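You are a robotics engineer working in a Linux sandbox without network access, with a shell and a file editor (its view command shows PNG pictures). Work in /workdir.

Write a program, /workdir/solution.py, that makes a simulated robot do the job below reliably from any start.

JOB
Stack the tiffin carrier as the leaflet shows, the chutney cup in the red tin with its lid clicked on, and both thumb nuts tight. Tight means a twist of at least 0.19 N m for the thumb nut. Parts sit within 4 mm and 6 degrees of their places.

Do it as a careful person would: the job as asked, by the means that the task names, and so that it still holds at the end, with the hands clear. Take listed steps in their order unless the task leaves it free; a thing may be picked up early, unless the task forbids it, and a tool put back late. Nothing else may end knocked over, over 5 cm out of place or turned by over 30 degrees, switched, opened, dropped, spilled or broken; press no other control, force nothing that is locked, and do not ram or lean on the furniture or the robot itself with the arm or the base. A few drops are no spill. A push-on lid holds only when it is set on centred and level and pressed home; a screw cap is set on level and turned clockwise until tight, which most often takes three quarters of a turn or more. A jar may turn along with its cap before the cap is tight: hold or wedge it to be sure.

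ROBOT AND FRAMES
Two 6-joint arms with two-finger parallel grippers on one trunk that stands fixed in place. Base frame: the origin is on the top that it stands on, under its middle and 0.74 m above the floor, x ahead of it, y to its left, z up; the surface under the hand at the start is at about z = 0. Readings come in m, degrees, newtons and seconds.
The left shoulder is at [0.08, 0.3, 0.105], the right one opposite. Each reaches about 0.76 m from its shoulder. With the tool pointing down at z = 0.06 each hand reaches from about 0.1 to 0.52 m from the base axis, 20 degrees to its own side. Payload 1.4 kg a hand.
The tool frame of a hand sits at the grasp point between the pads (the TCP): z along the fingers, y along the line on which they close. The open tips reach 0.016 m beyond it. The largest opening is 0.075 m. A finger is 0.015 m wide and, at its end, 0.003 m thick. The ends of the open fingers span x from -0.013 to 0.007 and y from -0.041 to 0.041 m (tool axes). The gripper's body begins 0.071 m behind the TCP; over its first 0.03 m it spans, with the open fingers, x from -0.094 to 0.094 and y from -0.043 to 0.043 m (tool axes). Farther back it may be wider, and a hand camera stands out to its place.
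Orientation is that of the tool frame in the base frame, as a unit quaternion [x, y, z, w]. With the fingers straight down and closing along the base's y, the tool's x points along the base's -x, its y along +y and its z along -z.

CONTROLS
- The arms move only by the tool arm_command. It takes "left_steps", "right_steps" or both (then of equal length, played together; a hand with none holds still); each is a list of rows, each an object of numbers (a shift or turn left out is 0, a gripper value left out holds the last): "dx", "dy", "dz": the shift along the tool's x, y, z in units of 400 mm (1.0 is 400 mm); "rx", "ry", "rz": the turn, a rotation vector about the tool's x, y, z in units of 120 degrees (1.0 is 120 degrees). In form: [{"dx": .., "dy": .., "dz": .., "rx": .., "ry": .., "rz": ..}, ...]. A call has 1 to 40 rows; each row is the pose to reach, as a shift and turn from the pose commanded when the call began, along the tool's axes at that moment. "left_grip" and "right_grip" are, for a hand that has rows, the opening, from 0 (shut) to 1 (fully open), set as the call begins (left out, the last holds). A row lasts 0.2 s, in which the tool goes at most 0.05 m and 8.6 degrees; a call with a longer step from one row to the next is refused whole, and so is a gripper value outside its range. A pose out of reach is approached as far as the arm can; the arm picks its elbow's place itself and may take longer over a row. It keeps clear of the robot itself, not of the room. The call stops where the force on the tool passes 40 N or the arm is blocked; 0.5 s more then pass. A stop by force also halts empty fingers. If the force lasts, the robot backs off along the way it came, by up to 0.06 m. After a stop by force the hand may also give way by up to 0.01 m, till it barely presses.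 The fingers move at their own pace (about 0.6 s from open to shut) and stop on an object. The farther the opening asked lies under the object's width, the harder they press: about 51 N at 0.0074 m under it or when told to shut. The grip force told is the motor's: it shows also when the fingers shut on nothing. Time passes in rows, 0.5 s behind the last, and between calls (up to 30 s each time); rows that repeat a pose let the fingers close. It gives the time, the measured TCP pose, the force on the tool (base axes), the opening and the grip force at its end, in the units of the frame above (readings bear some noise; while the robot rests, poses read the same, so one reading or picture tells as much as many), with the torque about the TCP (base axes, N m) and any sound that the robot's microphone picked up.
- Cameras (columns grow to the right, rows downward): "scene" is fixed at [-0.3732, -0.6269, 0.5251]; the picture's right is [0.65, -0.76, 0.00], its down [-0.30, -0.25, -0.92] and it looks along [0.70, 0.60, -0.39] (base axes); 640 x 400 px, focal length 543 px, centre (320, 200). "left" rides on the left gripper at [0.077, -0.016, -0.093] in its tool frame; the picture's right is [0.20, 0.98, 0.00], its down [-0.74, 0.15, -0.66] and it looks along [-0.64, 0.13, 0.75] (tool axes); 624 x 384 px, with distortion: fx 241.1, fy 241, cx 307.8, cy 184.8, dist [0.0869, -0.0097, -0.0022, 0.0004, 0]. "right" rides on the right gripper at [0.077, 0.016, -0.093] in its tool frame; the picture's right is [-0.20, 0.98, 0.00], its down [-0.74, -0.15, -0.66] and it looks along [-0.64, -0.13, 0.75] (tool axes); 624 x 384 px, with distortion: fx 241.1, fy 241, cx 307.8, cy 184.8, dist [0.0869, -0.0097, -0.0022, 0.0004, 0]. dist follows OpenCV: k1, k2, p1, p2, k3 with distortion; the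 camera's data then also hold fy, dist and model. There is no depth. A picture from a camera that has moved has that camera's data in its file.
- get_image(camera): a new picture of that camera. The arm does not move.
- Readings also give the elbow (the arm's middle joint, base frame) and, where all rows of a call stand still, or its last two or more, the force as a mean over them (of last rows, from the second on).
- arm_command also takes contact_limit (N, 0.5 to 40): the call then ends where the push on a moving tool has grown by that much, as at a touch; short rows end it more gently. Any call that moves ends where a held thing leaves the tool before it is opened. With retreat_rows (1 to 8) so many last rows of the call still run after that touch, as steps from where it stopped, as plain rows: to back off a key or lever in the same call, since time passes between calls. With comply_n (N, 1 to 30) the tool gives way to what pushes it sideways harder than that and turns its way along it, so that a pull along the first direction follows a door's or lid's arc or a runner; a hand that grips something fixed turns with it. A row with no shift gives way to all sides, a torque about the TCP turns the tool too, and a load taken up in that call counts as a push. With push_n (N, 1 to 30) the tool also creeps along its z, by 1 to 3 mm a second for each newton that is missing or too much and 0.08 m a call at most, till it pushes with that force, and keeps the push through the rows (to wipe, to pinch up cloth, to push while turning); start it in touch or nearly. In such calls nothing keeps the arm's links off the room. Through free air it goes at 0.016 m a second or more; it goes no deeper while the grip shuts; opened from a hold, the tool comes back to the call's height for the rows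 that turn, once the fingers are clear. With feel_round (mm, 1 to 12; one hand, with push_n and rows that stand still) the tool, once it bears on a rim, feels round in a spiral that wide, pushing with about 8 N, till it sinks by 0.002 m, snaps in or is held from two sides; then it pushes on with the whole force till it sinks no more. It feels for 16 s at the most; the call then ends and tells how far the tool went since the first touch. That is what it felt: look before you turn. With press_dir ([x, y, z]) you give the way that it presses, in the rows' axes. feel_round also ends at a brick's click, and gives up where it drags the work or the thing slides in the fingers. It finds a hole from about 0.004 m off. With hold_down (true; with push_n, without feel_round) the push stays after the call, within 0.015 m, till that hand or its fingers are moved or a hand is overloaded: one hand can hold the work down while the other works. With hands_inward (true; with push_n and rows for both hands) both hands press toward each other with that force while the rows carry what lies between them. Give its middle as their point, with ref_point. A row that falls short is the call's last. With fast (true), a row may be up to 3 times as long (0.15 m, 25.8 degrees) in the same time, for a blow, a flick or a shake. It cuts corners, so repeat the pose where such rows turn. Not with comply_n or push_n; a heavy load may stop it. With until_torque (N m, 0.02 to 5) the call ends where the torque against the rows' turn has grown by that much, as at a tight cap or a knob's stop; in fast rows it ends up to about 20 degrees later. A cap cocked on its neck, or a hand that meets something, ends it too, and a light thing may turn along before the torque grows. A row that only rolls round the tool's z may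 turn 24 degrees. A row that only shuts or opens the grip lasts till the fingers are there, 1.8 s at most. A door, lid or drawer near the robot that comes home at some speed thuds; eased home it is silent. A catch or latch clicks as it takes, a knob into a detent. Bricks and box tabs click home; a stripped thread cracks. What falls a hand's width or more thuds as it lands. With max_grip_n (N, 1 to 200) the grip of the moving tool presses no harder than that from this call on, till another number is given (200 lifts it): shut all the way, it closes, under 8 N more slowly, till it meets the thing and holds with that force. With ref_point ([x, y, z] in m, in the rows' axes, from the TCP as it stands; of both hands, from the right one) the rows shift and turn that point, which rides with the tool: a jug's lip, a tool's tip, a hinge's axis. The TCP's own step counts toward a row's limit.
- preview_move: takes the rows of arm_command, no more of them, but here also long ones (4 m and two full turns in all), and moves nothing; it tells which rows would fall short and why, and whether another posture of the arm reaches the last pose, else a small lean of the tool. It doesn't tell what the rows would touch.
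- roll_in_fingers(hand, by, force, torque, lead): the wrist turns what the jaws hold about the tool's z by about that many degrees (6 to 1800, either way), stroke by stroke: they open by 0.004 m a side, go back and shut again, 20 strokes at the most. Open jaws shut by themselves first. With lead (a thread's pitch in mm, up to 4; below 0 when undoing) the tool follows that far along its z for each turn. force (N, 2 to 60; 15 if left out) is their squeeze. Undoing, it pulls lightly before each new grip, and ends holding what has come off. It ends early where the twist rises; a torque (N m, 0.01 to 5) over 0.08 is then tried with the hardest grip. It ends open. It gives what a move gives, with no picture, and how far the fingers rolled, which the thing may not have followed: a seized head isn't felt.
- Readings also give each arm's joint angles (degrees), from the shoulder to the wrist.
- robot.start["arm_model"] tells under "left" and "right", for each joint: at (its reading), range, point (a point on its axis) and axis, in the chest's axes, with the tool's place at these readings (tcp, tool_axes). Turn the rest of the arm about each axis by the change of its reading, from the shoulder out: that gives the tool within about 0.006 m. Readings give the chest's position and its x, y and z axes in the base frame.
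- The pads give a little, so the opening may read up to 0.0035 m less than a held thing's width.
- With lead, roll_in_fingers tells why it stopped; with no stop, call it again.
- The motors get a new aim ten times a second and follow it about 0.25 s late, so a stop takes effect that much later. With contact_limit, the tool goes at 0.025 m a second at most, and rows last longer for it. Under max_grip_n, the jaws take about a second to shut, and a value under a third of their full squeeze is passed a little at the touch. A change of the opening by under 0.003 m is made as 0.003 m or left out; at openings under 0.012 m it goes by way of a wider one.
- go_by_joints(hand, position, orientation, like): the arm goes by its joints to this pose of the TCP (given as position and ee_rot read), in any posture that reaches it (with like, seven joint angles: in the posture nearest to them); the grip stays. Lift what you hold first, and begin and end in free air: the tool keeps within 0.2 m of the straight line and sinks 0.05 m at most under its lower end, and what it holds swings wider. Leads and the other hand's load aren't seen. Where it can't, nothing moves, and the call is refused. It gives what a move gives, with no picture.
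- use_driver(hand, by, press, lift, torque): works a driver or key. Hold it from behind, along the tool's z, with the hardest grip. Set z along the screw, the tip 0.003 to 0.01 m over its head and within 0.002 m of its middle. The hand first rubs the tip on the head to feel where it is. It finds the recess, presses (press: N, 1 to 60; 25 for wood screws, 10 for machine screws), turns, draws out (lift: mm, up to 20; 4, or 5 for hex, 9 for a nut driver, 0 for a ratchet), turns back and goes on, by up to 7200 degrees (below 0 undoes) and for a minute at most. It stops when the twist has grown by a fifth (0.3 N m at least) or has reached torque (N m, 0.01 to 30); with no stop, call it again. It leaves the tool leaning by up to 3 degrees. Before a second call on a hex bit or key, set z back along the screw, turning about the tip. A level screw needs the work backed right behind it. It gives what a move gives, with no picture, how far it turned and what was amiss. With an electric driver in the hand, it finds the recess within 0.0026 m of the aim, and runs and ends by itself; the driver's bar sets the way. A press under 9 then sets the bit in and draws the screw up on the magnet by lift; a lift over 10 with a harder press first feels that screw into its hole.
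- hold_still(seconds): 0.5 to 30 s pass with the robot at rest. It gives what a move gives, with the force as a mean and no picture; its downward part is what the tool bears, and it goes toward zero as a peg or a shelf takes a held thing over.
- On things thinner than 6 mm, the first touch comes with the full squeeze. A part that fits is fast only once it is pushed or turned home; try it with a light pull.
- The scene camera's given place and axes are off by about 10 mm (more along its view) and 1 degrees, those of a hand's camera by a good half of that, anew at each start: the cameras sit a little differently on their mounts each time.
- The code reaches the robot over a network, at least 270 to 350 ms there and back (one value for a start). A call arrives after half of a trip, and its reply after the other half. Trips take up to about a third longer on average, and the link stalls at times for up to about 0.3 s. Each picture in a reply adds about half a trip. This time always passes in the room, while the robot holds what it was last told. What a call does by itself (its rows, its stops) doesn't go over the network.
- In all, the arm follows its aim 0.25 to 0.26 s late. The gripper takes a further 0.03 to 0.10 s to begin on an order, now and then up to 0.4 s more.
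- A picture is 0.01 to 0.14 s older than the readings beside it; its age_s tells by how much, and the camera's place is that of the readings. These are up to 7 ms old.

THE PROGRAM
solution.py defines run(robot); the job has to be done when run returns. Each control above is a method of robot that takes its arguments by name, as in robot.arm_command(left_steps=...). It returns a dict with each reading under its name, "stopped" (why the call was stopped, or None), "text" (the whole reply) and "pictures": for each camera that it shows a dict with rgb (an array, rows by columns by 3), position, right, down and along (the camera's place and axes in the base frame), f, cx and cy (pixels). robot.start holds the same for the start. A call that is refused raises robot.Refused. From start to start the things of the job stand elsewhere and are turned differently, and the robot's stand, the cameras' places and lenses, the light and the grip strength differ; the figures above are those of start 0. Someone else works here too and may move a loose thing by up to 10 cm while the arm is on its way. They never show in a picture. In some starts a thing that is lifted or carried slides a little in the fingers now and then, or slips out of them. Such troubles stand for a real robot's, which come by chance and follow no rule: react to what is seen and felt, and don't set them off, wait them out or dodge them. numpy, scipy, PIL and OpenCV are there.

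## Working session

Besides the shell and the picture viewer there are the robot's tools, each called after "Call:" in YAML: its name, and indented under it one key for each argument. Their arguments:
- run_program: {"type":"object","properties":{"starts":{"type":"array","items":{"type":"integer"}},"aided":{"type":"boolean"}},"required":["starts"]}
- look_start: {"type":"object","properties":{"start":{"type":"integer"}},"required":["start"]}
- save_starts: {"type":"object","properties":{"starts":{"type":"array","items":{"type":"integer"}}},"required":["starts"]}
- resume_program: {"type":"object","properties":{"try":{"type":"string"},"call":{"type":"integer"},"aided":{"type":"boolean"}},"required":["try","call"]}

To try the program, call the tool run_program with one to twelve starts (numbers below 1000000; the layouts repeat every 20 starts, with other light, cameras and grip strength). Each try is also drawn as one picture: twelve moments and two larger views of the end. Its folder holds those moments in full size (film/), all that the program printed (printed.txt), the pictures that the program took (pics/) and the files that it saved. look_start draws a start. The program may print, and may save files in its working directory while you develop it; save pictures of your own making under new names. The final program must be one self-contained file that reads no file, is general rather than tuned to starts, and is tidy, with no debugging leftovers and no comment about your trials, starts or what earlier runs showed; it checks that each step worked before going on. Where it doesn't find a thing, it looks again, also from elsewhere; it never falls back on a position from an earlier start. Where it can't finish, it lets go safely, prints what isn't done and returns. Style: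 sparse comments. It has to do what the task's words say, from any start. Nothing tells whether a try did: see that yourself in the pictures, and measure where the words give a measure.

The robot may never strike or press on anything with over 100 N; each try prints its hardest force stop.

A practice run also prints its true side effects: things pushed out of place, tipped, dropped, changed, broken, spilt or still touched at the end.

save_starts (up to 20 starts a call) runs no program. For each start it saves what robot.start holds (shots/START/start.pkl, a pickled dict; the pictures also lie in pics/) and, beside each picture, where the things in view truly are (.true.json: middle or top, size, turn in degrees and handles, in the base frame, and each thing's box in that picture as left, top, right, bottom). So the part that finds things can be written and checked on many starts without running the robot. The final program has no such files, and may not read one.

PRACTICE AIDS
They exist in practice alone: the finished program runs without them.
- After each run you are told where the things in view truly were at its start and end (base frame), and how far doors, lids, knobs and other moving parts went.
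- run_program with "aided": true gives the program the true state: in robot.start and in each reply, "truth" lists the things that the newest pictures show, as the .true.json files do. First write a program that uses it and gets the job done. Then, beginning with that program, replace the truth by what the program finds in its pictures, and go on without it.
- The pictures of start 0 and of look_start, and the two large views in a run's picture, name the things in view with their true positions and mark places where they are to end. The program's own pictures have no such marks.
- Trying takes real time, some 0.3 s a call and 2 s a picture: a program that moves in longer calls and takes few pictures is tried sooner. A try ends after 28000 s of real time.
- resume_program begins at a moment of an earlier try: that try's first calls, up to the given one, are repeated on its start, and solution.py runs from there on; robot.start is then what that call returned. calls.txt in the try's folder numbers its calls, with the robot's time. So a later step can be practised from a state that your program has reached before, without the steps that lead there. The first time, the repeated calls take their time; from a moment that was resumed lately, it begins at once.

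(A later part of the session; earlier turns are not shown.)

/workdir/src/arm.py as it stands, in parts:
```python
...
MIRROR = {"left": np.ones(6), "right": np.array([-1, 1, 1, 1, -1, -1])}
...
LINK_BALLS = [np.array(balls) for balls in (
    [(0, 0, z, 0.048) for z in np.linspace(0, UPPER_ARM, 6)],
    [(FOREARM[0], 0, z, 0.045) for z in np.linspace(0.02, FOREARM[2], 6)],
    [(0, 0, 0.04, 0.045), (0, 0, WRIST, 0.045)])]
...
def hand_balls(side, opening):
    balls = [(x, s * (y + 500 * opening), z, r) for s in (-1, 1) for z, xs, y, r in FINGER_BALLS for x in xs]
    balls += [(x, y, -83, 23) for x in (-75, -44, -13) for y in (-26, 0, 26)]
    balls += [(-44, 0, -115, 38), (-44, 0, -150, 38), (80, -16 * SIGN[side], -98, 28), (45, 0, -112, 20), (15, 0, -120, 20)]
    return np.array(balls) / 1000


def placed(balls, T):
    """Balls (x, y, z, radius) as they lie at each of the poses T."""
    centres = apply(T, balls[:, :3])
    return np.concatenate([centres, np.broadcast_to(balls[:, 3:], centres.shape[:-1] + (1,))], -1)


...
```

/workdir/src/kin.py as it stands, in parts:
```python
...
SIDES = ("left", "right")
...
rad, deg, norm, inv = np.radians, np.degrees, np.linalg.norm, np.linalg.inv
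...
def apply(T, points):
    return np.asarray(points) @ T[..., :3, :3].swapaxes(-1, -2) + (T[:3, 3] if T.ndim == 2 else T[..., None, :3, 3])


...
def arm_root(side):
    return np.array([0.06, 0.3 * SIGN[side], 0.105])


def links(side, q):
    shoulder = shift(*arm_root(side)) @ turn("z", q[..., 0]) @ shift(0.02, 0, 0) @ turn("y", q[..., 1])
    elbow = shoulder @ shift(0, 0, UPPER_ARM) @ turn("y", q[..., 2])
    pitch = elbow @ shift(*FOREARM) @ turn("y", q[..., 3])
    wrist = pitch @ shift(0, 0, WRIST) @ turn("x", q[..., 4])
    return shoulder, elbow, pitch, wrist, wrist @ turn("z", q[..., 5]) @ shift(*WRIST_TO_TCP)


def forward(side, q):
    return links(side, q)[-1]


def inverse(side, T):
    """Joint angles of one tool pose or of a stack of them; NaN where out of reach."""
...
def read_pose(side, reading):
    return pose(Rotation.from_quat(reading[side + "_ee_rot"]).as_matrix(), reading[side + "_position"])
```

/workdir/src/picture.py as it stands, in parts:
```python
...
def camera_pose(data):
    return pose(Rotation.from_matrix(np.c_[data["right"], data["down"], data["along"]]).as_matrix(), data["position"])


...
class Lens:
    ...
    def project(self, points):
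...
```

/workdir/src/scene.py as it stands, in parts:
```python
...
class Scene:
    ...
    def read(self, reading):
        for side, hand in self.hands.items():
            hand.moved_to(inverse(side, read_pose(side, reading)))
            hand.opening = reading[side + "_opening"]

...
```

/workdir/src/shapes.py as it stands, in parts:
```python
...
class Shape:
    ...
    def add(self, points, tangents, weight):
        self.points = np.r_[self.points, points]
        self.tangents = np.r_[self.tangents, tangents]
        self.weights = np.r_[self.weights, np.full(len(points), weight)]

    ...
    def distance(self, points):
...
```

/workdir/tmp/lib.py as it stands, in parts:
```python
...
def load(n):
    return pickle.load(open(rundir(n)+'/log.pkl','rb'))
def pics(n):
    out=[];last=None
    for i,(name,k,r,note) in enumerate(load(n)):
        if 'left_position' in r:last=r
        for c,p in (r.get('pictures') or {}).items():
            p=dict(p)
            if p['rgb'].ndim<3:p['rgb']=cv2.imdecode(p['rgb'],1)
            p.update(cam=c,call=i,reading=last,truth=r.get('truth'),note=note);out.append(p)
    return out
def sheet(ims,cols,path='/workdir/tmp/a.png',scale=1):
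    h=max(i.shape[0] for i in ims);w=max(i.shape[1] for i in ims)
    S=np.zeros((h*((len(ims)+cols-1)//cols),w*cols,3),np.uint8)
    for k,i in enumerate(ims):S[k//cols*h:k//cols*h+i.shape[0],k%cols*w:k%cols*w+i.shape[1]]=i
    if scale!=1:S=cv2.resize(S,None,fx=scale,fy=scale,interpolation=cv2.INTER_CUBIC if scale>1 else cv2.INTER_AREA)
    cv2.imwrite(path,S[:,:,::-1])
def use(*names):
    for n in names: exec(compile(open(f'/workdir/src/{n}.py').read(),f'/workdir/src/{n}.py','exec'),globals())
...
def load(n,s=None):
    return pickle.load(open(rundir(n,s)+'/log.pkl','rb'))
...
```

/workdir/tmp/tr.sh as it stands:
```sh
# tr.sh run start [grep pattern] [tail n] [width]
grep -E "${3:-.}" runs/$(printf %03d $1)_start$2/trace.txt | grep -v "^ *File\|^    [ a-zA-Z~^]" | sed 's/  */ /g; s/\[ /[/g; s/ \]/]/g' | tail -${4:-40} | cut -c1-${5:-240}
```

```bash
cd /workdir && sh tmp/tr.sh 19 12 '.' 400 250 | awk '$1>=426' | head -40; sh tmp/tr.sh 19 0 '.' 4000 200 | awk '$1<=45' | grep -v "miss" | tail -32
```

```text
 426 998.4 inspect tiffin lid rel [1.2 -0.9 173. 0.2 0.1 0.] sd [0.3 0.4 0.3 0.4 0.3 0.5] keys [1.5 1.5 173. 172.9] | est [323.5 -84.1 173.7 148.2 1.2] [322, -88, 173, 198, -31, 0] | base [320.8 -85.9 0.8 -31.8 1.1] [322, -89, 0, 213, -32, 0]
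 426 998.4 SNAP handle 426
 426 998.4 choose handle [np.float64(15.49), np.float64(inf)]
 426 998.4 relay handle [np.float64(16.29), np.float64(2.69)]
 428 1009.4 play r [-62. -35. 136. 78. -9. 35.] err [-0.6 0.18 -0.42 0.05 -0.47 -0.93] s [0 0 0 0 0 0] mm [0.5 -1.4 1.7] bias [-0.12 -0.13 0.04 -0.24 -0.28 -0.09]
 430 1012.0 short out of reach, approached as far as the arm can: row 4 (row 4: the arm would meet the robot's body; short by 0.006 m and 1.0 degrees)
right joints allow a turn about the tool's z of: [0.0, -40.0]
chest
 431 1013.1 play r [-61. -35. 143. 71. -9. 36.] err [-1.26 -0.97 -2.52 2.09 0.14 -1.49] s [0 0 0 0 0 0] mm [-1.4 -4.4 11.8] bias [-0.12 -0.13 0.04 -0.24 -0.28 -0.09]
 433 1015.0 short out of reach, approached as far as the arm can: row 1 (row 1: the arm would meet the robot's body; short by 0.007 m and 1.0 degrees)
right joints allow a turn about the tool's z of: [0.0, -40.0]
chest
 434 1016.0 play r [-61. -35. 143. 71. -9. 36.] err [-1.27 -1.03 -2.47 2.09 0.04 -1.45] s [0 0 0 0 0 0] mm [-1.3 -4.1 11.8] bias [0.58 0.54 0.74 -0.94 -0.38 0.61]
 436 1017.9 short out of reach, approached as far as the arm can: row 1 (row 1: the arm would meet the robot's body; short by 0.009 m and 2.0 degrees)
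right joints allow a turn about the tool's z of: [0.0, -40.0]
chest
 437 1019.0 play r [-61. -35. 143. 71. -9. 36.] err [-1.08 -0.29 -2.17 1.68 -0.25 -1.42] s [0 0 0 0 0 0] mm [-0.3 -3.5 9.7] bias [1.28 1.24 1.44 -1.64 -0.41 1.31]
 439 1020.8 short out of reach, approached as far as the arm can: row 1 (row 1: the arm would meet the robot's body; short by 0.013 m and 1.0 degrees)
right joints allow a turn about the tool's z of: [0.0, -40.0]
chest
 440 1021.9 setback a hand couldn't follow its way
 441 1023.8 play r [-61. -35. 136. 77. -9. 36.] err [1.59 1.56 2.22 -2.21 -0.28 1.47] s [0 0 0 0 0 0] mm [3.2 3.1 -11.4] bias [1.98 1.45 2.14 -2.34 -0.23 2.01]
 441 1023.8 choose handle [np.float64(15.92), np.float64(inf)]
 441 1023.8 relay handle [np.float64(16.72), np.float64(2.54)]
 442 1026.2 play r [-61. -35. 136. 77. -9. 36.] err [1.96 1.36 1.91 -2.39 -0.29 1.17] s [0 0 0 0 0 0] mm [4.3 1.9 -10.] bias [1.98 1.45 2.14 -2.34 -0.23 2.01]
 444 1028.1 short out of reach, approached as far as the arm can: row 1 (row 1: the arm would meet the robot's body; short by 0.005 m and 0.0 degrees)
right joints allow a turn about the tool's z of: [0.0, -40.0]
chest
 445 1029.2 play r [-61. -35. 143. 71. -9. 36.] err [2.27 1.46 -1.83 1.27 -0.22 0.97] s [0 0 0 0 0 0] mm [4.4 2.1 6.2] bias [1.98 1.45 2.14 -2.34 -0.23 2.01]
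 447 1031.1 short out of reach, approached as far as the arm can: row 1 (row 1: the arm would meet the robot's body; short by 0.018 m and 1.0 degrees)
right joints allow a turn about the tool's z of: [0.0, -40.0]
chest
 448 1032.2 play r [-61. -35. 143. 71. -9. 37.] err [2.2 1.53 -1.9 1.42 -0.17 0.81] s [0 0 0 0 0 0] mm [3.9 2.2 6.4] bias [1.28 0.75 2.84 -3.04 -0.08 1.33]
 450 1034.0 short out of reach, approached as far as the arm can: row 1 (row 1: the arm would meet the robot's body; short by 0.018 m and 1.0 degrees)
right joints allow a turn about the tool's z of: [0.0, -40.0]
chest
 451 1035.1 setback a hand couldn't follow its way
 452 1036.2 short out of reach, approached as far as the arm can: row 1 (row 1: the arm would meet the robot's body; short by 0.005 m and 1.0 degrees)
right joints allow a turn about the tool's z of: [0.0, -40.0]
chest
 1 2.9 play l [0. -5. 95. 82. 0. 0.] err [0.39 -0.35 -0.16 0.36 0.16 0.26] s [0 0 0 0 0 0] mm [-1.5 1.3 2.] bias [0. 0. 0. 0. 0. 0.]
 2 6.0 play r [0. -5. 95. 82. 0. 0.] err [0.37 0.01 -0.54 1.99 -0.19 0.26] s [0 0 0 0 0 0] mm [-6.7 2.2 2.6] bias [0. 0. 0. 0. 0. 0.]
 3 8.2 play l [0. -15. 85. 82. 0. 0.] err [-0.27 -0.28 0.36 -0.1 -0.07 -0.01] s [0 0 0 0 0 0] mm [-1. -0.9 -0.6] bias [0. 0. 0. 0. 0. 0.]
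 5 14.2 play r [-0. -15. 85. 82. -0. -0.] err [0.13 0.02 0.21 0. 0.14 -0.02] s [0 0 0 0 0 0] mm [-0.3 0.1 -1.1] bias [0. 0. 0. 0. 0. 0.]
 7 19.2 play l [-25. -15. 85. 82. 0. 0.] err [0.13 0.25 -0.05 0.07 -0.35 -1.12] s [0 0 0 0 0 0] mm [0.7 0.4 -0.8] bias [0. 0. 0. 0. 0. 0.]
 9 24.5 play r [25. -15. 85. 82. -0. -0.] err [-0.37 0.55 -0.05 0.22 -0.02 0.76] s [0 0 0 0 0 0] mm [1. -0.5 -2.1] bias [0. 0. 0. 0. 0. 0.]
 12 33.9 play l [30. -20. 87. 82. 30. -100.] err [-0.31 0.11 -0.32 1.1 -0.27 0.13] s [0 0 0 0 0 0] mm [-2.3 -2.2 -1.3] bias [0. 0. 0. 0. 0. 0.]
 15 43.3 play r [-30. -20. 87. 82. -30. 100.] err [0.19 -0.01 0.16 0.75 0.08 -0.37] s [0 0 0 0 0 0] mm [-2.1 2. -2.5] bias [0. 0. 0. 0. 0. 0.]
 17 48.5 play l [0. -15. 85. 82. 35. -100.] err [0.27 -0.09 0.32 -0.61 -0.21 0.26] s [0 0 0 0 0 0] mm [1.9 1.6 -0.8] bias [0. 0. 0. 0. 0. 0.]
 19 53.5 play r [-0. -15. 85. 82. -35. 100.] err [-0.14 -0.05 0.03 -1.44 0.42 1.31] s [0 0 0 0 0 0] mm [5.5 -1.6 2.] bias [0. 0. 0. 0. 0. 0.]
 22 66.8 play l [-15. -10. 85. 82. -35. 100.] err [-0.04 0.27 0.4 0.42 0.21 0.19] s [0 0 0 0 0 0] mm [-0.3 -0.6 -4.2] bias [0. 0. 0. 0. 0. 0.]
 25 80.6 play r [15. -10. 85. 82. 35. -100.] err [-0.01 0.07 0.35 0.73 -0.19 0.39] s [0 0 0 0 0 0] mm [-2.3 -0.3 -3.6] bias [0. 0. 0. 0. 0. 0.]
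 28 90.0 play r [-40. -25. 85. 82. -0. -0.] err [0.45 0.24 -1.48 -0.17 0.29 -0.28] s [0 0 0 0 0 0] mm [2.3 -1.2 7.2] bias [0. 0. 0. 0. 0. 0.]
 29 93.2 play l [-42. -5. 85. 80. -35. 100.] err [0. -0.33 -0.31 -0.17 0.04 -1.2] s [0 0 0 0 0 0] mm [-0.8 0.8 3.1] bias [0. 0. 0. 0. 0. 0.]
 32 103.9 play r [42. -5. 85. 80. 35. -100.] err [-0.24 0.05 0.43 -0.27 -0.25 0.31] s [0 0 0 0 0 0] mm [0.4 -0.7 -2.8] bias [0. 0. 0. 0. 0. 0.]
 33 103.9 vantage left doubt 0.29 [1 0 1 1] [25.8 62.6 185.5]
 34 128.7 play l [-78. 20. 90. 65. -6. 45.] err [0.13 -0.16 0.06 0.11 -0.13 0.09] s [0 0 0 0 0 0] mm [1. 1. 0.8] bias [0. 0. 0. 0. 0. 0.]
 35 128.7 vantage left doubt 0.53 [1 1 0 1] [-39.6 271.7 146.3]
 36 137.0 play l [-66. 40. 104. -64. -11. 103.] err [-0.3 0. 0.4 -0.64 -0.01 -0.31] s [0 0 0 0 0 0] mm [-3.2 -0.4 -0.7] bias [0. 0. 0. 0. 0. 0.]
 37 137.0 refound green tin [447.2 -368.9 2.8 -84.4 0.4] [446, -367, 4, 52, -85, 0]
 37 137.0 SNAP green tin 37
 37 137.0 choose green tin [np.float64(inf), np.float64(1.49)]
 37 137.0 setback no free way for the left arm
 38 144.2 play r [42. -4. 84. 81. 35. -100.] err [-0.03 -0.47 0.98 -0.51 -0.11 -0.12] s [0 0 0 0 0 0] mm [-0.9 -0.7 -2.4] bias [0. 0. 0. 0. 0. 0.]
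 38 144.2 choose green tin [np.float64(inf), np.float64(1.49)]
 38 144.2 setback no free way for the left arm
 38 144.2 choose green tin [np.float64(inf), np.float64(2.81)]
 38 144.2 setback no free way for the left arm
 38 144.2 choose green tin [np.float64(inf), np.float64(3.51)]
 40 167.6 play r [-11. -4. 117. 30. 20. 29.] err [0.27 -0.18 0.29 -0.29 0.07 -0.23] s [0 0 0 0 0 0] mm [0.1 1.3 -0.2] bias [0. 0. 0. 0. 0. 0.]
 42 172.0 play r [-11. -3. 121. 25. 21. 29.] err [0.37 -0.08 -0.22 0.1 0.28 -0.23] s [0 0 0 0 0 0] mm [1. 1.2 1.8] bias [0. 0. 0. 0. 0. 0.]
 44 176.4 play r [-11. -3. 121. 26. 21. 30.] err [-0.09 -0.03 0.35 -0.4 -0.11 -0.02] s [0 0 0 0 0 0] mm [-0.3 -0.2 -1.3] bias [-0.26 0.05 0.15 -0.07 -0.19 0.16]
```

```bash
cd /workdir && cat src/kin.py
```

```text
import os
from contextlib import suppress

os.environ.setdefault("OMP_NUM_THREADS", "1")

import cv2
import numpy as np
from scipy import ndimage, sparse, spatial
from scipy.spatial.transform import Rotation

cv2.setNumThreads(1)

SIDES = ("left", "right")
SIGN = {"left": 1.0, "right": -1.0}
UP = np.array([0.0, 0.0, 1.0])
rad, deg, norm, inv = np.radians, np.degrees, np.linalg.norm, np.linalg.inv


# ---------------------------------------------------------------- poses

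def pose(rot=None, at=None):
    T = np.eye(4)
    if rot is not None:
        T[:3, :3] = rot
    if at is not None:
        T[:3, 3] = at
    return T


def shift(x, y, z):
    T = np.zeros(np.broadcast(x, y, z).shape + (4, 4)) + np.eye(4)
    T[..., 0, 3], T[..., 1, 3], T[..., 2, 3] = x, y, z
    return T


def turn(axis, angle):
    i, j = ((1, 2), (2, 0), (0, 1))["xyz".index(axis)]
    c, s = np.cos(rad(angle)), np.sin(rad(angle))
    T = np.zeros(np.shape(angle) + (4, 4)) + np.eye(4)
    T[..., i, i], T[..., i, j], T[..., j, i], T[..., j, j] = c, -s, s, c
    return T


def apply(T, points):
    return np.asarray(points) @ T[..., :3, :3].swapaxes(-1, -2) + (T[:3, 3] if T.ndim == 2 else T[..., None, :3, 3])


def twist(v):
    return pose(cv2.Rodrigues(np.array(v[3:6], float))[0], v[:3])


def untwist(T):
    return np.r_[T[:3, 3], Rotation.from_matrix(T[:3, :3]).as_rotvec()]


def adjoint(T):
    R = T[:3, :3]
    return np.block([[R, np.cross(T[:3, 3], R.T).T], [np.zeros((3, 3)), R]])


def spread_of(across, up, tilt, yaw):
    """Standard deviations of a pose, from millimetres and degrees."""
    return np.r_[across / 1000, across / 1000, up / 1000, rad([tilt, tilt, yaw])]


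def blend(A, B, t):
    return A @ twist(untwist(inv(A) @ B) * t)


def gap(A, B):
    v = untwist(inv(A) @ B)
    return norm(v[:3]), deg(norm(v[3:]))


def wrap(angle, period=360.0):
    return (angle + period / 2) % period - period / 2


def yaw_of(T):
    return deg(np.arctan2(T[1, 0], T[0, 0]))


def tilt_of(T):
    return deg(np.arccos(np.clip(T[2, 2], -1, 1)))


def standing(x, y, z, yaw=0.0):
    return shift(x, y, z) @ turn("z", yaw)


def unit(v):
    return np.asarray(v, float) / norm(v)


def raised(T, by):
    return shift(0, 0, by) @ T


def leaning(lean):
    """Fingers down, leaning toward x about the line on which they close."""
    return turn("y", 180 - lean)


# ---------------------------------------------------------------- arm kinematics

UPPER_ARM, FOREARM, WRIST = 0.264, (-0.06, 0.0, 0.245), 0.074
WRIST_TO_TCP = np.array([0.044, 0.0, 0.166])
JOINT_LOW = np.array([-148.0, -88.0, 2.0, -88.0, -88.0, -118.0])
JOINT_HIGH = np.array([148.0, 118.0, 175.0, 88.0, 88.0, 118.0])


def arm_root(side):
    return np.array([0.06, 0.3 * SIGN[side], 0.105])


def links(side, q):
    shoulder = shift(*arm_root(side)) @ turn("z", q[..., 0]) @ shift(0.02, 0, 0) @ turn("y", q[..., 1])
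    elbow = shoulder @ shift(0, 0, UPPER_ARM) @ turn("y", q[..., 2])
    pitch = elbow @ shift(*FOREARM) @ turn("y", q[..., 3])
    wrist = pitch @ shift(0, 0, WRIST) @ turn("x", q[..., 4])
    return shoulder, elbow, pitch, wrist, wrist @ turn("z", q[..., 5]) @ shift(*WRIST_TO_TCP)


def forward(side, q):
    return links(side, q)[-1]


def inverse(side, T):
    """Joint angles of one tool pose or of a stack of them; NaN where out of reach."""
    R = T[..., :3, :3]
    w = T[..., :3, 3] - R @ WRIST_TO_TCP - arm_root(side)
    q0 = np.arctan2(w[..., 1], w[..., 0])
    c, s = np.cos(q0)[..., None], np.sin(q0)[..., None]
    out, across, up = c * R[..., 0, :] + s * R[..., 1, :], c * R[..., 1, :] - s * R[..., 0, :], R[..., 2, :]
    q4 = -np.arcsin(np.clip(across[..., 2], -1, 1))
    q5 = np.arctan2(across[..., 0], across[..., 1])
    pitch = np.arctan2(out[..., 2], up[..., 2]) % (2 * np.pi)
    x = np.hypot(w[..., 0], w[..., 1]) - 0.02 - WRIST * np.sin(pitch)
    z = w[..., 2] - WRIST * np.cos(pitch)
    fore = norm(FOREARM)
    cosine = (x * x + z * z - UPPER_ARM ** 2 - fore ** 2) / (2 * UPPER_ARM * fore)
    bend = np.arccos(np.where(np.abs(cosine) <= 1, cosine, np.nan))
    q1 = np.arctan2(x, z) - np.arctan2(fore * np.sin(bend), UPPER_ARM + fore * np.cos(bend))
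    q2 = bend - np.arctan2(FOREARM[0], FOREARM[2])
    return deg(np.stack([q0, q1, q2, pitch - q1 - q2, q4, q5], -1))


def joint_rates(side, q):
    """The twist of the tool, in its own frame, for a radian of each joint."""
    back = inv(forward(side, q))
    return np.array([untwist(back @ T) for T in forward(side, q + deg(1e-5) * np.eye(6))]).T / 1e-5


def burden(side, q):
    """The torque of the arm's own weight on each joint."""
    chain, torque = links(side, q), np.zeros(q.shape)
    masses = zip(chain, ((0, 0, 0.13), (-0.03, 0, 0.12), (0, 0, 0.05), (0, 0, 0.06)), (15, 10, 4.4, 8.8))
    for i, (link, middle, weight) in enumerate(masses):
        for j in range(i + 1):
            arm, axis = link @ (*middle, 1) - chain[j][..., 3], chain[j][..., int(j < 3)]
            torque[..., j + 1] += weight * (arm[..., 0] * axis[..., 1] - arm[..., 1] * axis[..., 0])
    return torque


def joint_margin(q):
    room = np.minimum(q - JOINT_LOW, JOINT_HIGH - q)
    room[..., 2] = np.minimum(room[..., 2], q[..., 2] - 25)
    return np.nan_to_num(room.min(-1), nan=-90.0)


def read_pose(side, reading):
    return pose(Rotation.from_quat(reading[side + "_ee_rot"]).as_matrix(), reading[side + "_position"])
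```

```bash
cd /workdir && export OMP_NUM_THREADS=1 && cat > tmp/body.py <<'E'
exec(open('tmp/lib.py').read());use('kin','shapes','things','picture','track','scene','arm','plan')
import re
np.set_printoptions(precision=0,suppress=True,linewidth=200)
ev=[];allq=[]
for d in sorted(glob.glob('runs/0*_start*')):
    try:L=pickle.load(open(d+'/log.pkl','rb'))
    except Exception:continue
    for i,(n,k,r,_) in enumerate(L):
        t=r.get('text','')
        if 'left_position' in r:
            qq={h:inverse(h,read_pose(h,r)) for h in SIDES};allq.append((qq['left'],qq['right'],r['left_opening'],r['right_opening']))
            if 'would meet' in t:
                hs=[h for h in SIDES if h+'_steps' in k];l=[x for x in t.split('\n') if 'would meet' in x][0]
                ev.append((d,i,hs,qq,re.findall(r'would meet ([^;]*);',l)[0],r['left_opening'],r['right_opening']))
pickle.dump((ev,allq),open('tmp/body.pkl','wb'))
last=None
for d,i,hs,qq,w,_,_ in ev:
    if last and last[0]==d and i-last[1]<12:last=(d,i);continue
    last=(d,i);print(d[5:],i,hs,w,*[qq[h] for h in (hs if 'body' in w else SIDES)])
E
python tmp/body.py; python - <<'E'
import pickle
L=pickle.load(open('/workdir/runs/019_start3/log.pkl','rb'))
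print(L[593][2]['text'][:900])
E
```

```text
008_start2 37 ['right'] the robot's body [-75. -13. 143.  29.   1.   0.]
012_start3 74 ['right'] the other arm [ -0. -16.  85.  82.  -1.   0.] [71. 42. 49. 53. 11. 10.]
015_start5 89 ['left'] the other arm [-69.  31.  53.  87. -31. -55.] [ 20.   3.  84.  66. -69. -96.]
019_start12 430 ['right'] the robot's body [-62. -36. 140.  73.  -9.  35.]
019_start3 593 ['left'] the other arm [-60.   5.  91.  39. -39. -33.] [40. -9. 97. 60. 37. 46.]
time_s: 1470.3
left_position: [0.3413, -0.0231, 0.2227]
left_ee_rot: [0.082, 0.877, -0.054, 0.47]
left_contact_force: [0.1, 2.8, -3.6]
left_torque: [-0.09, 0.02, -0.11]
left_opening: 0.0386
left_grip_force: 0.5
left_joint angles: [60.4, 4.6, 0.0, 91.0, 39.3, 128.6, 33.2]
left_elbow: [0.08, 0.264, 0.368]
left hand out of reach, approached as far as the arm can: row 17 (row 17: the arm would meet the other arm; short by 0.01 m and 4.0 degrees)
right_position: [0.3488, -0.1545, 0.2302]
right_ee_rot: [0.133, 0.905, -0.044, 0.402]
right_contact_force: [1.3, -2.5, -3.0]
right_torque: [-0.03, 0.04, 0.08]
right_opening: 0.0252
right_grip_force: 14.1
right_joint angles: [40.2, -9.2, 0.0, 96.5, 60.3, 127.1, 45.8]
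right_elbow: [0.0429, -0.3139, 0.3662]
left joints allow a turn about the tool's z of: [0.0, -80.0]
chest position: [0.0001, 0.0003, 0.1049]
chest axes: [[1.0, 0.0, 0.0], [0.0, 1.0, 0.0],
```

```bash
cd /workdir && export OMP_NUM_THREADS=1 && cat > tmp/body2.py <<'E'
exec(open('tmp/lib.py').read());use('kin','shapes','things','picture','track','scene','arm','plan')
np.set_printoptions(precision=0,suppress=True,linewidth=200)
ev,allq=pickle.load(open('tmp/body.pkl','rb'))
def B(side,q,o):
    ch=links(side,q);return np.concatenate([placed(b,T) for b,T in zip(LINK_BALLS+[hand_balls(side,o)],ch[:3]+ch[4:])],-2)
nl=sum(map(len,LINK_BALLS));HB=hand_balls('left',0)
def nm(i):return f'link{i}' if i<nl else str(HB[i-nl]*1000)
def pair(a,b):
    D=spatial.distance.cdist(a[:,:3],b[:,:3])-a[:,3:]-b[:,3];i,j=np.unravel_index(D.argmin(),D.shape);return D[i,j],i,j
seen=set()
for d,i,hs,qq,w,ol,orr in ev:
    if (d,i//12) in seen:continue
    seen.add((d,i//12))
    if 'other' in w:
        a,b=B('left',qq['left'],ol),B('right',qq['right'],orr);m,p,q=pair(a,b);print(d[5:],i,'arms',round(m*1000),nm(p),nm(q),'| cam-cam',round(1000*pair(a[-3:],b[-3:])[0]),'cam-any',round(1000*pair(a[-3:],b)[0]),round(1000*pair(a,b[-3:])[0]))
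    else:
        h=hs[0];a=B(h,qq[h],ol);root=np.array([(*arm_root(h)[:2],z,.055) for z in(.035,.08)]);m,p,q=pair(a[8:],np.r_[a[:4],root]);print(d[5:],i,'body',round(m*1000),nm(p+8),q,'wrist',links(h,qq[h])[2][:3,3]*1000,'tcp',forward(h,qq[h])[:3,3]*1000,'cam',a[-3]*1000)
R=[]
for ql,qr,ol,orr in allq[::2]:
    a,b=B('left',ql,ol),B('right',qr,orr);m,p,q=pair(a,b);R.append((m,p,q,ql,qr))
R.sort(key=lambda r:r[0]);last=None;n=0
for m,p,q,ql,qr in R:
    if (p,q)==last:continue
    last=(p,q);print(round(m*1000),nm(p),nm(q),ql,qr);n+=1
    if n>14:break
print('high elbows');Q=np.array([x[0]*1 for x in allq]+[x[1]*MIRROR['right'] for x in allq]);Q=Q[Q[:,2]>128];print(np.unique((Q/6).round()*6,axis=0)[:60].astype(int).tolist())
E
python tmp/body2.py
```

```text
008_start2 37 body 31 [ 80. -16. -98.  28.] 0 wrist [ 109. -481.  249.] tcp [ 118. -522.    9.] cam [ 107. -413.   73.   28.]
012_start3 74 arms 26 [  2.  -3. -15.   4.] [-75.   0. -83.  23.] | cam-cam 122 cam-any 48 122
015_start5 89 arms 17 [-75.  26. -83.  23.] [-36.   6. -28.   6.] | cam-cam 181 cam-any 109 78
019_start12 430 body 14 [-13. -26. -83.  23.] 0 wrist [ 115. -405.  317.] tcp [ 148. -359.   82.] cam [ 158. -285.  185.   28.]
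019_start12 433 body 14 [-13. -26. -83.  23.] 0 wrist [ 115. -405.  317.] tcp [ 149. -359.   81.] cam [ 158. -285.  185.   28.]
019_start12 444 body 12 [-13. -26. -83.  23.] 0 wrist [ 127. -408.  310.] tcp [ 152. -350.   76.] cam [ 163. -281.  182.   28.]
019_start12 457 body 13 [-13. -26. -83.  23.] 0 wrist [ 126. -408.  309.] tcp [ 154. -353.   75.] cam [ 164. -283.  181.   28.]
019_start12 468 body 12 [-13. -26. -83.  23.] 0 wrist [ 126. -408.  309.] tcp [ 154. -353.   75.] cam [ 164. -283.  181.   28.]
019_start12 480 body 12 [-13. -26. -83.  23.] 0 wrist [ 126. -408.  309.] tcp [ 154. -352.   75.] cam [ 164. -282.  181.   28.]
019_start3 593 arms 34 [-44. -26. -83.  23.] [-13.  26. -83.  23.] | cam-cam 39 cam-any 39 39
16 [-75.  26. -83.  23.] [-36.   6. -28.   6.] [-69.  31.  52.  88. -31. -55.] [ 20.   3.  84.  66. -69. -96.]
16 [-4. -2. 11.  3.] [ 80. -16. -98.  28.] [-45. -14. 105.  34.  12.  10.] [43. 11. 81. 31.  2.  1.]
17 [-75.  26. -83.  23.] [-36.   6. -28.   6.] [-69.  31.  53.  87. -31. -55.] [ 20.   3.  84.  66. -69. -96.]
18 [-75.   0. -83.  23.] [-47.  10. -42.   9.] [-69.  30.  53.  88. -32. -55.] [ 20.   3.  84.  66. -69. -96.]
23 [-4. -2. 11.  3.] [ 80. -16. -98.  28.] [-45. -14. 105.  34.  11.  11.] [42. 11. 81. 32.  2.  1.]
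26 [-75. -26. -83.  23.] [-75.  26. -83.  23.] [-58.  16.  70.  60. -34. -39.] [26. -5. 89. 65. -1. -3.]
26 [  2.  -3. -15.   4.] [-75.   0. -83.  23.] [ -0. -16.  85.  82.  -1.   0.] [71. 42. 49. 53. 11. 10.]
27 [-75. -26. -83.  23.] [-75.  26. -83.  23.] [-59.  15.  72.  59. -35. -39.] [26. -5. 89. 64. -1. -3.]
27 [-4. -2. 11.  3.] [ 80. -16. -98.  28.] [-45. -14. 105.  35.  12.  11.] [42. 10. 82. 30.  2.  0.]
28 [-75. -26. -83.  23.] [-75.  26. -83.  23.] [-58.  16.  71.  59. -34. -39.] [26. -5. 89. 65. -1. -3.]
29 [-75. -26. -83.  23.] [-13.  26. -83.  23.] [-61.   5.  89.  41. -38. -34.] [40. -7. 88. 67. 37. 46.]
30 [-75.   0. -83.  23.] [-47.  10. -42.   9.] [-70.  25.  60.  84. -30. -52.] [ 20.   3.  84.  66. -69. -96.]
31 [-42. -13. -57.  11.] [-13.  26. -83.  23.] [-61.   5.  91.  39. -38. -34.] [40. -9. 97. 60. 37. 46.]
31 [-44. -26. -83.  23.] [-13.  26. -83.  23.] [-61.   5.  91.  39. -38. -33.] [40. -9. 96. 60. 37. 46.]
32 [-75.  26. -83.  23.] [-36.   6. -28.   6.] [-70.  27.  59.  86. -29. -53.] [ 20.   3.  84.  66. -69. -96.]
high elbows
[[-78, 6, 132, 0, -42, 96], [-72, 0, 132, -12, 0, -12], [-60, -78, 150, 18, 0, -18], [-60, -18, 132, 60, -24, 72], [-60, -6, 132, 54, -36, -90], [-60, -6, 132, 54, -30, -90], [-60, -6, 132, 60, -36, -90], [-60, -6, 132, 60, -30, -90], [-60, -6, 138, 54, -36, -90], [-60, 12, 126, -24, 30, -96], [-60, 12, 126, -24, 30, -90], [-60, 12, 132, -24, 30, -96], [-60, 12, 132, -24, 30, -90], [-54, -60, 156, 12, -42, -60], [-54, -60, 156, 12, -36, -60], [-54, -36, 132, 18, -42, -24], [-54, -36, 132, 30, -24, -54], [-54, -30, 150, -30, 36, 36], [-54, 12, 126, -24, 30, -96], [-48, -48, 168, -42, -18, -30], [-48, -48, 168, -42, -12, -30], [-48, -42, 168, -42, -36, -18], [-48, -12, 126, 66, -36, -96], [-48, -12, 132, 54, -36, -96], [-48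, -12, 132, 60, -36, -96], [-48, -6, 138, 48, -36, -96], [-42, -42, 162, -18, -24, -60], [-42, -36, 138, 42, -12, 24], [-42, -30, 132, 0, -24, -42], [-36, -48, 132, 24, 30, 60], [-36, -48, 132, 24, 30, 66], [-36, -36, 132, 12, 6, -24], [-36, -36, 132, 48, -12, 12], [-36, -36, 132, 72, -30, -78], [-36, -36, 144, -24, 24, -30], [-36, -36, 144, 48, -48, -60], [-36, -36, 144, 48, -42, -60], [-36, -36, 144, 60, -30, -78], [-36, -36, 150, 42, -48, -60], [-36, -36, 156, 36, -48, -60], [-36, -30, 132, 72, -30, -84], [-36, -30, 132, 78, -48, 114], [-36, -30, 138, 66, -30, -84], [-36, -30, 144, 60, -30, -78], [-36, -30, 156, -48, 6, -24], [-36, -30, 162, -48, 6, -24], [-30, -48, 132, 24, 30, 60], [-30, -48, 132, 24, 30, 66], [-30, -36, 132, 72, -30, -66], [-30, -36, 138, 66, -30, -66], [-30, -36, 138, 72, -30, -66], [-30, -36, 144, 60, -30, -72], [-30, -36, 144, 60, -30, -66], [-30, -36, 150, 54, -30, -66], [-30, -24, 144, -18, 42, -78], [-30, -24, 144, -18, 48, -78], [-30, -24, 144, -12, 48, -78], [-30, -24, 144, 42, 36, -108], [-30, -12, 132, 24, 36, 42], [-30, -12, 132, 30, -12, -24]]
```

```bash
cd /workdir && sh tmp/tr.sh 19 1 '.' 4000 170 | awk '$1>=555' | grep -v " play " | head -50; python - <<'E'
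import pickle
L=pickle.load(open('/workdir/runs/019_start1/log.pkl','rb'))
for i in (560,570,575,580,600):
    for j in range(i,i+4):
        if L[j][2].get('truth'):
            print(j,[(t['centre'],t['foot_top_z'],t['yaw'],t['tilt']) for t in L[j][2]['truth'] if 'nut' in t['name']]);break
E
```

```text
 555 1284.6 inspect first thumb nut rel [0.6 0.1 208.4 0.1 -0.9 -64.6] sd [0.6 1. 0.5 1.2 1.3 0.] keys [0.6 208.4] | est [365.9 -69.7 208.6 23.5 1.] [361, -68, 208, 222, 
 555 1284.6 SNAP second thumb nut 555
 555 1284.6 choose second thumb nut [np.float64(inf), np.float64(1.28)]
 564 1323.8 grasp right second thumb nut off [-0.7 -0.3 0.7 -0.1 -0.2 0.3] lean 40 open 41.4 [277.8 72.8 6.4 -0. 0.3] [277, 73, 4, 19, -172, 0]
 566 1328.3 short stopped in row 7 (right hand): the held thing left the tool; the commanded pose is now the
 567 1329.3 setback it slipped out of the fingers
 570 1342.7 vantage left doubt 0.29 [1 1 1 1] [-80.9 45.8 240.6]
 572 1350.7 miss left blue tin n=11 q=0.38 s=4
 572 1350.7 cand left [269. 27. 3.] tilt 9 n 34 q 0.55 con 0.38 col 0.62 s 1.9 ev 0.10
 572 1350.7 cand left [269. 33. 7.] tilt 24 n 33 q 0.64 con 0.43 col 0.96 s 3.3 ev 0.41
 572 1350.7 cand left [270. 25. 16.] tilt 176 n 35 q 0.52 con 0.34 col 0.59 s 0.3 ev -0.12
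 572 1350.7 vantage left doubt 0.19 [1 1 1 1] [12.1 -59.4 142.6]
 574 1358.1 cand left [270. 25. 3.] tilt 10 n 34 q 0.55 con 0.38 col 0.67 s 2.0 ev -0.74
 574 1358.1 cand left [274. 28. 7.] tilt 31 n 34 q 0.57 con 0.37 col 0.71 s 1.3 ev -1.20
 574 1358.1 cand left [264. 30. 6.] tilt 37 n 32 q 0.54 con 0.34 col 0.79 s 0.2 ev -0.81
 574 1358.1 cand left [267. 37. 16.] tilt 95 n 29 q 0.59 con 0.45 col 0.70 s 5.6 ev -0.12
 574 1358.1 cand left [271. 23. 16.] tilt 176 n 35 q 0.56 con 0.37 col 0.68 s 0.4 ev -1.17
 574 1358.1 vantage left doubt 0.26 [1 1 0 1] [-31.6 36.8 181.8]
 577 1372.7 vantage left doubt 0.30 [1 1 1 1] [19.6 111. 232.6]
 580 1386.4 cand left [272. 26. 3.] tilt 8 n 40 q 0.52 con 0.40 col 0.75 s 1.9 ev 0.26
 580 1386.4 cand left [272. 32. 7.] tilt 22 n 39 q 0.61 con 0.42 col 1.00 s 4.4 ev 0.38
 580 1386.4 cand left [273. 24. 15.] tilt 177 n 41 q 0.53 con 0.39 col 0.65 s 0.7 ev 0.17
 580 1386.4 vantage left doubt 0.27 [1 1 1 1] [-62.8 -53.4 138.4]
 582 1393.1 miss left green tin n=79 q=0.44 s=1
 582 1393.1 cand left [271. 27. 2.] tilt 8 n 40 q 0.54 con 0.41 col 0.79 s 1.1 ev -0.44
 582 1393.1 cand left [270. 33. 7.] tilt 22 n 39 q 0.60 con 0.42 col 1.00 s 4.2 ev -0.64
 582 1393.1 cand left [272. 25. 16.] tilt 177 n 42 q 0.53 con 0.38 col 0.65 s 0.3 ev -0.76
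 582 1393.1 vantage left doubt 0.32 [1 1 1 1] [39.1 -0.8 286.8]
 584 1401.2 cand left [270. 24. 3.] tilt 3 n 24 q 0.54 con 0.34 col 1.00 s 1.0 ev -0.08
 584 1401.2 vantage left doubt 0.29 [1 1 1 1] [-36.6 -95. 229.6]
 586 1407.3 miss left green tin n=25 q=0.40 s=2
 586 1407.3 cand left [272. 32. 6.] tilt 34 n 42 q 0.56 con 0.35 col 0.88 s 0.1 ev -0.08
 586 1407.3 vantage left doubt 0.40 [1 1 1 0] [-60.1 90. 288.8]
 588 1413.5 cand left [568. 204. 5.] tilt 32 n 17 q 0.52 con 0.34 col 1.00 s 2.8 ev -0.09
 588 1413.5 vantage left doubt 0.32 [1 1 1 1] [11.6 -115.9 246.5]
 590 1419.4 vantage right doubt 0.40 [1 1 1 1] [-112. -97.4 298.2]
 592 1428.0 cand right [272. 20. 4.] tilt 7 n 17 q 0.54 con 0.29 col 1.00 s 1.8 ev -0.27
 592 1428.0 cand right [274. 29. 17.] tilt 175 n 23 q 0.50 con 0.30 col 0.69 s 0.6 ev -0.31
 592 1428.0 vantage right doubt 0.25 [1 0 1 1] [51.5 -70.1 182.1]
 594 1434.8 jump right frame [2.6 2.9 0.9 -0.5 0. -1.5] 0.47 0.62
 594 1434.8 cand right [273. 38. 3.] tilt 7 n 26 q 0.54 con 0.38 col 1.00 s 1.0 ev 0.11
 594 1434.8 cand right [272. 40. 5.] tilt 42 n 28 q 0.65 con 0.52 col 1.00 s 1.8 ev 0.85
 594 1434.8 vantage right doubt 0.35 [1 1 1 1] [27.8 15.4 152.3]
 596 1442.0 cand right [271. 42. 5.] tilt 42 n 28 q 0.64 con 0.52 col 1.00 s 1.3 ev -0.35
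 596 1442.0 vantage left doubt 0.29 [1 1 1 1] [35.5 -103.9 228.1]
 598 1449.6 vantage left doubt 0.27 [1 1 0 1] [-47.1 47.9 172.6]
 601 1460.1 vantage right doubt 0.30 [1 0 1 1] [-84. -28.6 214.1]
 605 1481.3 miss right green tin n=100 q=0.35 s=3
 605 1481.3 miss right blue tin n=48 q=0.26 s=2
 605 1481.3 vantage left doubt 0.32 [1 1 1 1] [-103.4 -57.2 243.6]
560 [([0.361, -0.068, 0.215], [0.208, 0.222], -63.0, 0), ([0.277, 0.073, 0.011], [0.004, 0.019], -172.0, 0)]
570 [([0.361, -0.068, 0.215], [0.208, 0.222], -63.0, 0), ([0.27, 0.026, 0.013], [-0.004, 0.03], -176.0, 90)]
575 [([0.361, -0.068, 0.215], [0.208, 0.222], -63.0, 0), ([0.27, 0.026, 0.013], [-0.004, 0.03], -176.0, 90)]
580 [([0.361, -0.068, 0.215], [0.208, 0.222], -63.0, 0), ([0.27, 0.026, 0.013], [-0.004, 0.03], -176.0, 90)]
600 [([0.361, -0.068, 0.215], [0.208, 0.222], -63.0, 0), ([0.27, 0.026, 0.013], [-0.004, 0.03], -176.0, 90)]
```

```bash
cd /workdir && export OMP_NUM_THREADS=1 && cat > tmp/crop.py <<'E'
# crop.py run start calls x y z [half px] [cols]: crops about a base-frame point (mm)
exec(open('tmp/lib.py').read());use('kin','shapes','things','picture')
a=sys.argv;L=load(a[1],a[2]);P=np.array([float(x) for x in a[4:7]])/1000;h=int(a[7]) if len(a)>7 else 45;ims=[]
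for c in map(int,a[3].split(',')):
    for cam,p in L[c][2]['pictures'].items():
        rgb=cv2.imdecode(p['rgb'],1);u=Lens(dict(p,rgb=rgb)).project(apply(inv(camera_pose(p)),P[None]))[0].astype(int)
        im=np.pad(rgb,((300,300),(300,300),(0,0)))[u[1]+300-h:u[1]+300+h,u[0]+300-h:u[0]+300+h];im=cv2.resize(im,(360,360),interpolation=cv2.INTER_CUBIC);cv2.putText(im,f'{c}{cam[0]}',(3,15),0,.5,(255,255,0));ims.append(im)
sheet(ims,int(a[8]) if len(a)>8 else 4)
E
python tmp/crop.py 19 1 572,574,580,582,584,586,594,596 270 26 13 50
```

```text
(no output)
```

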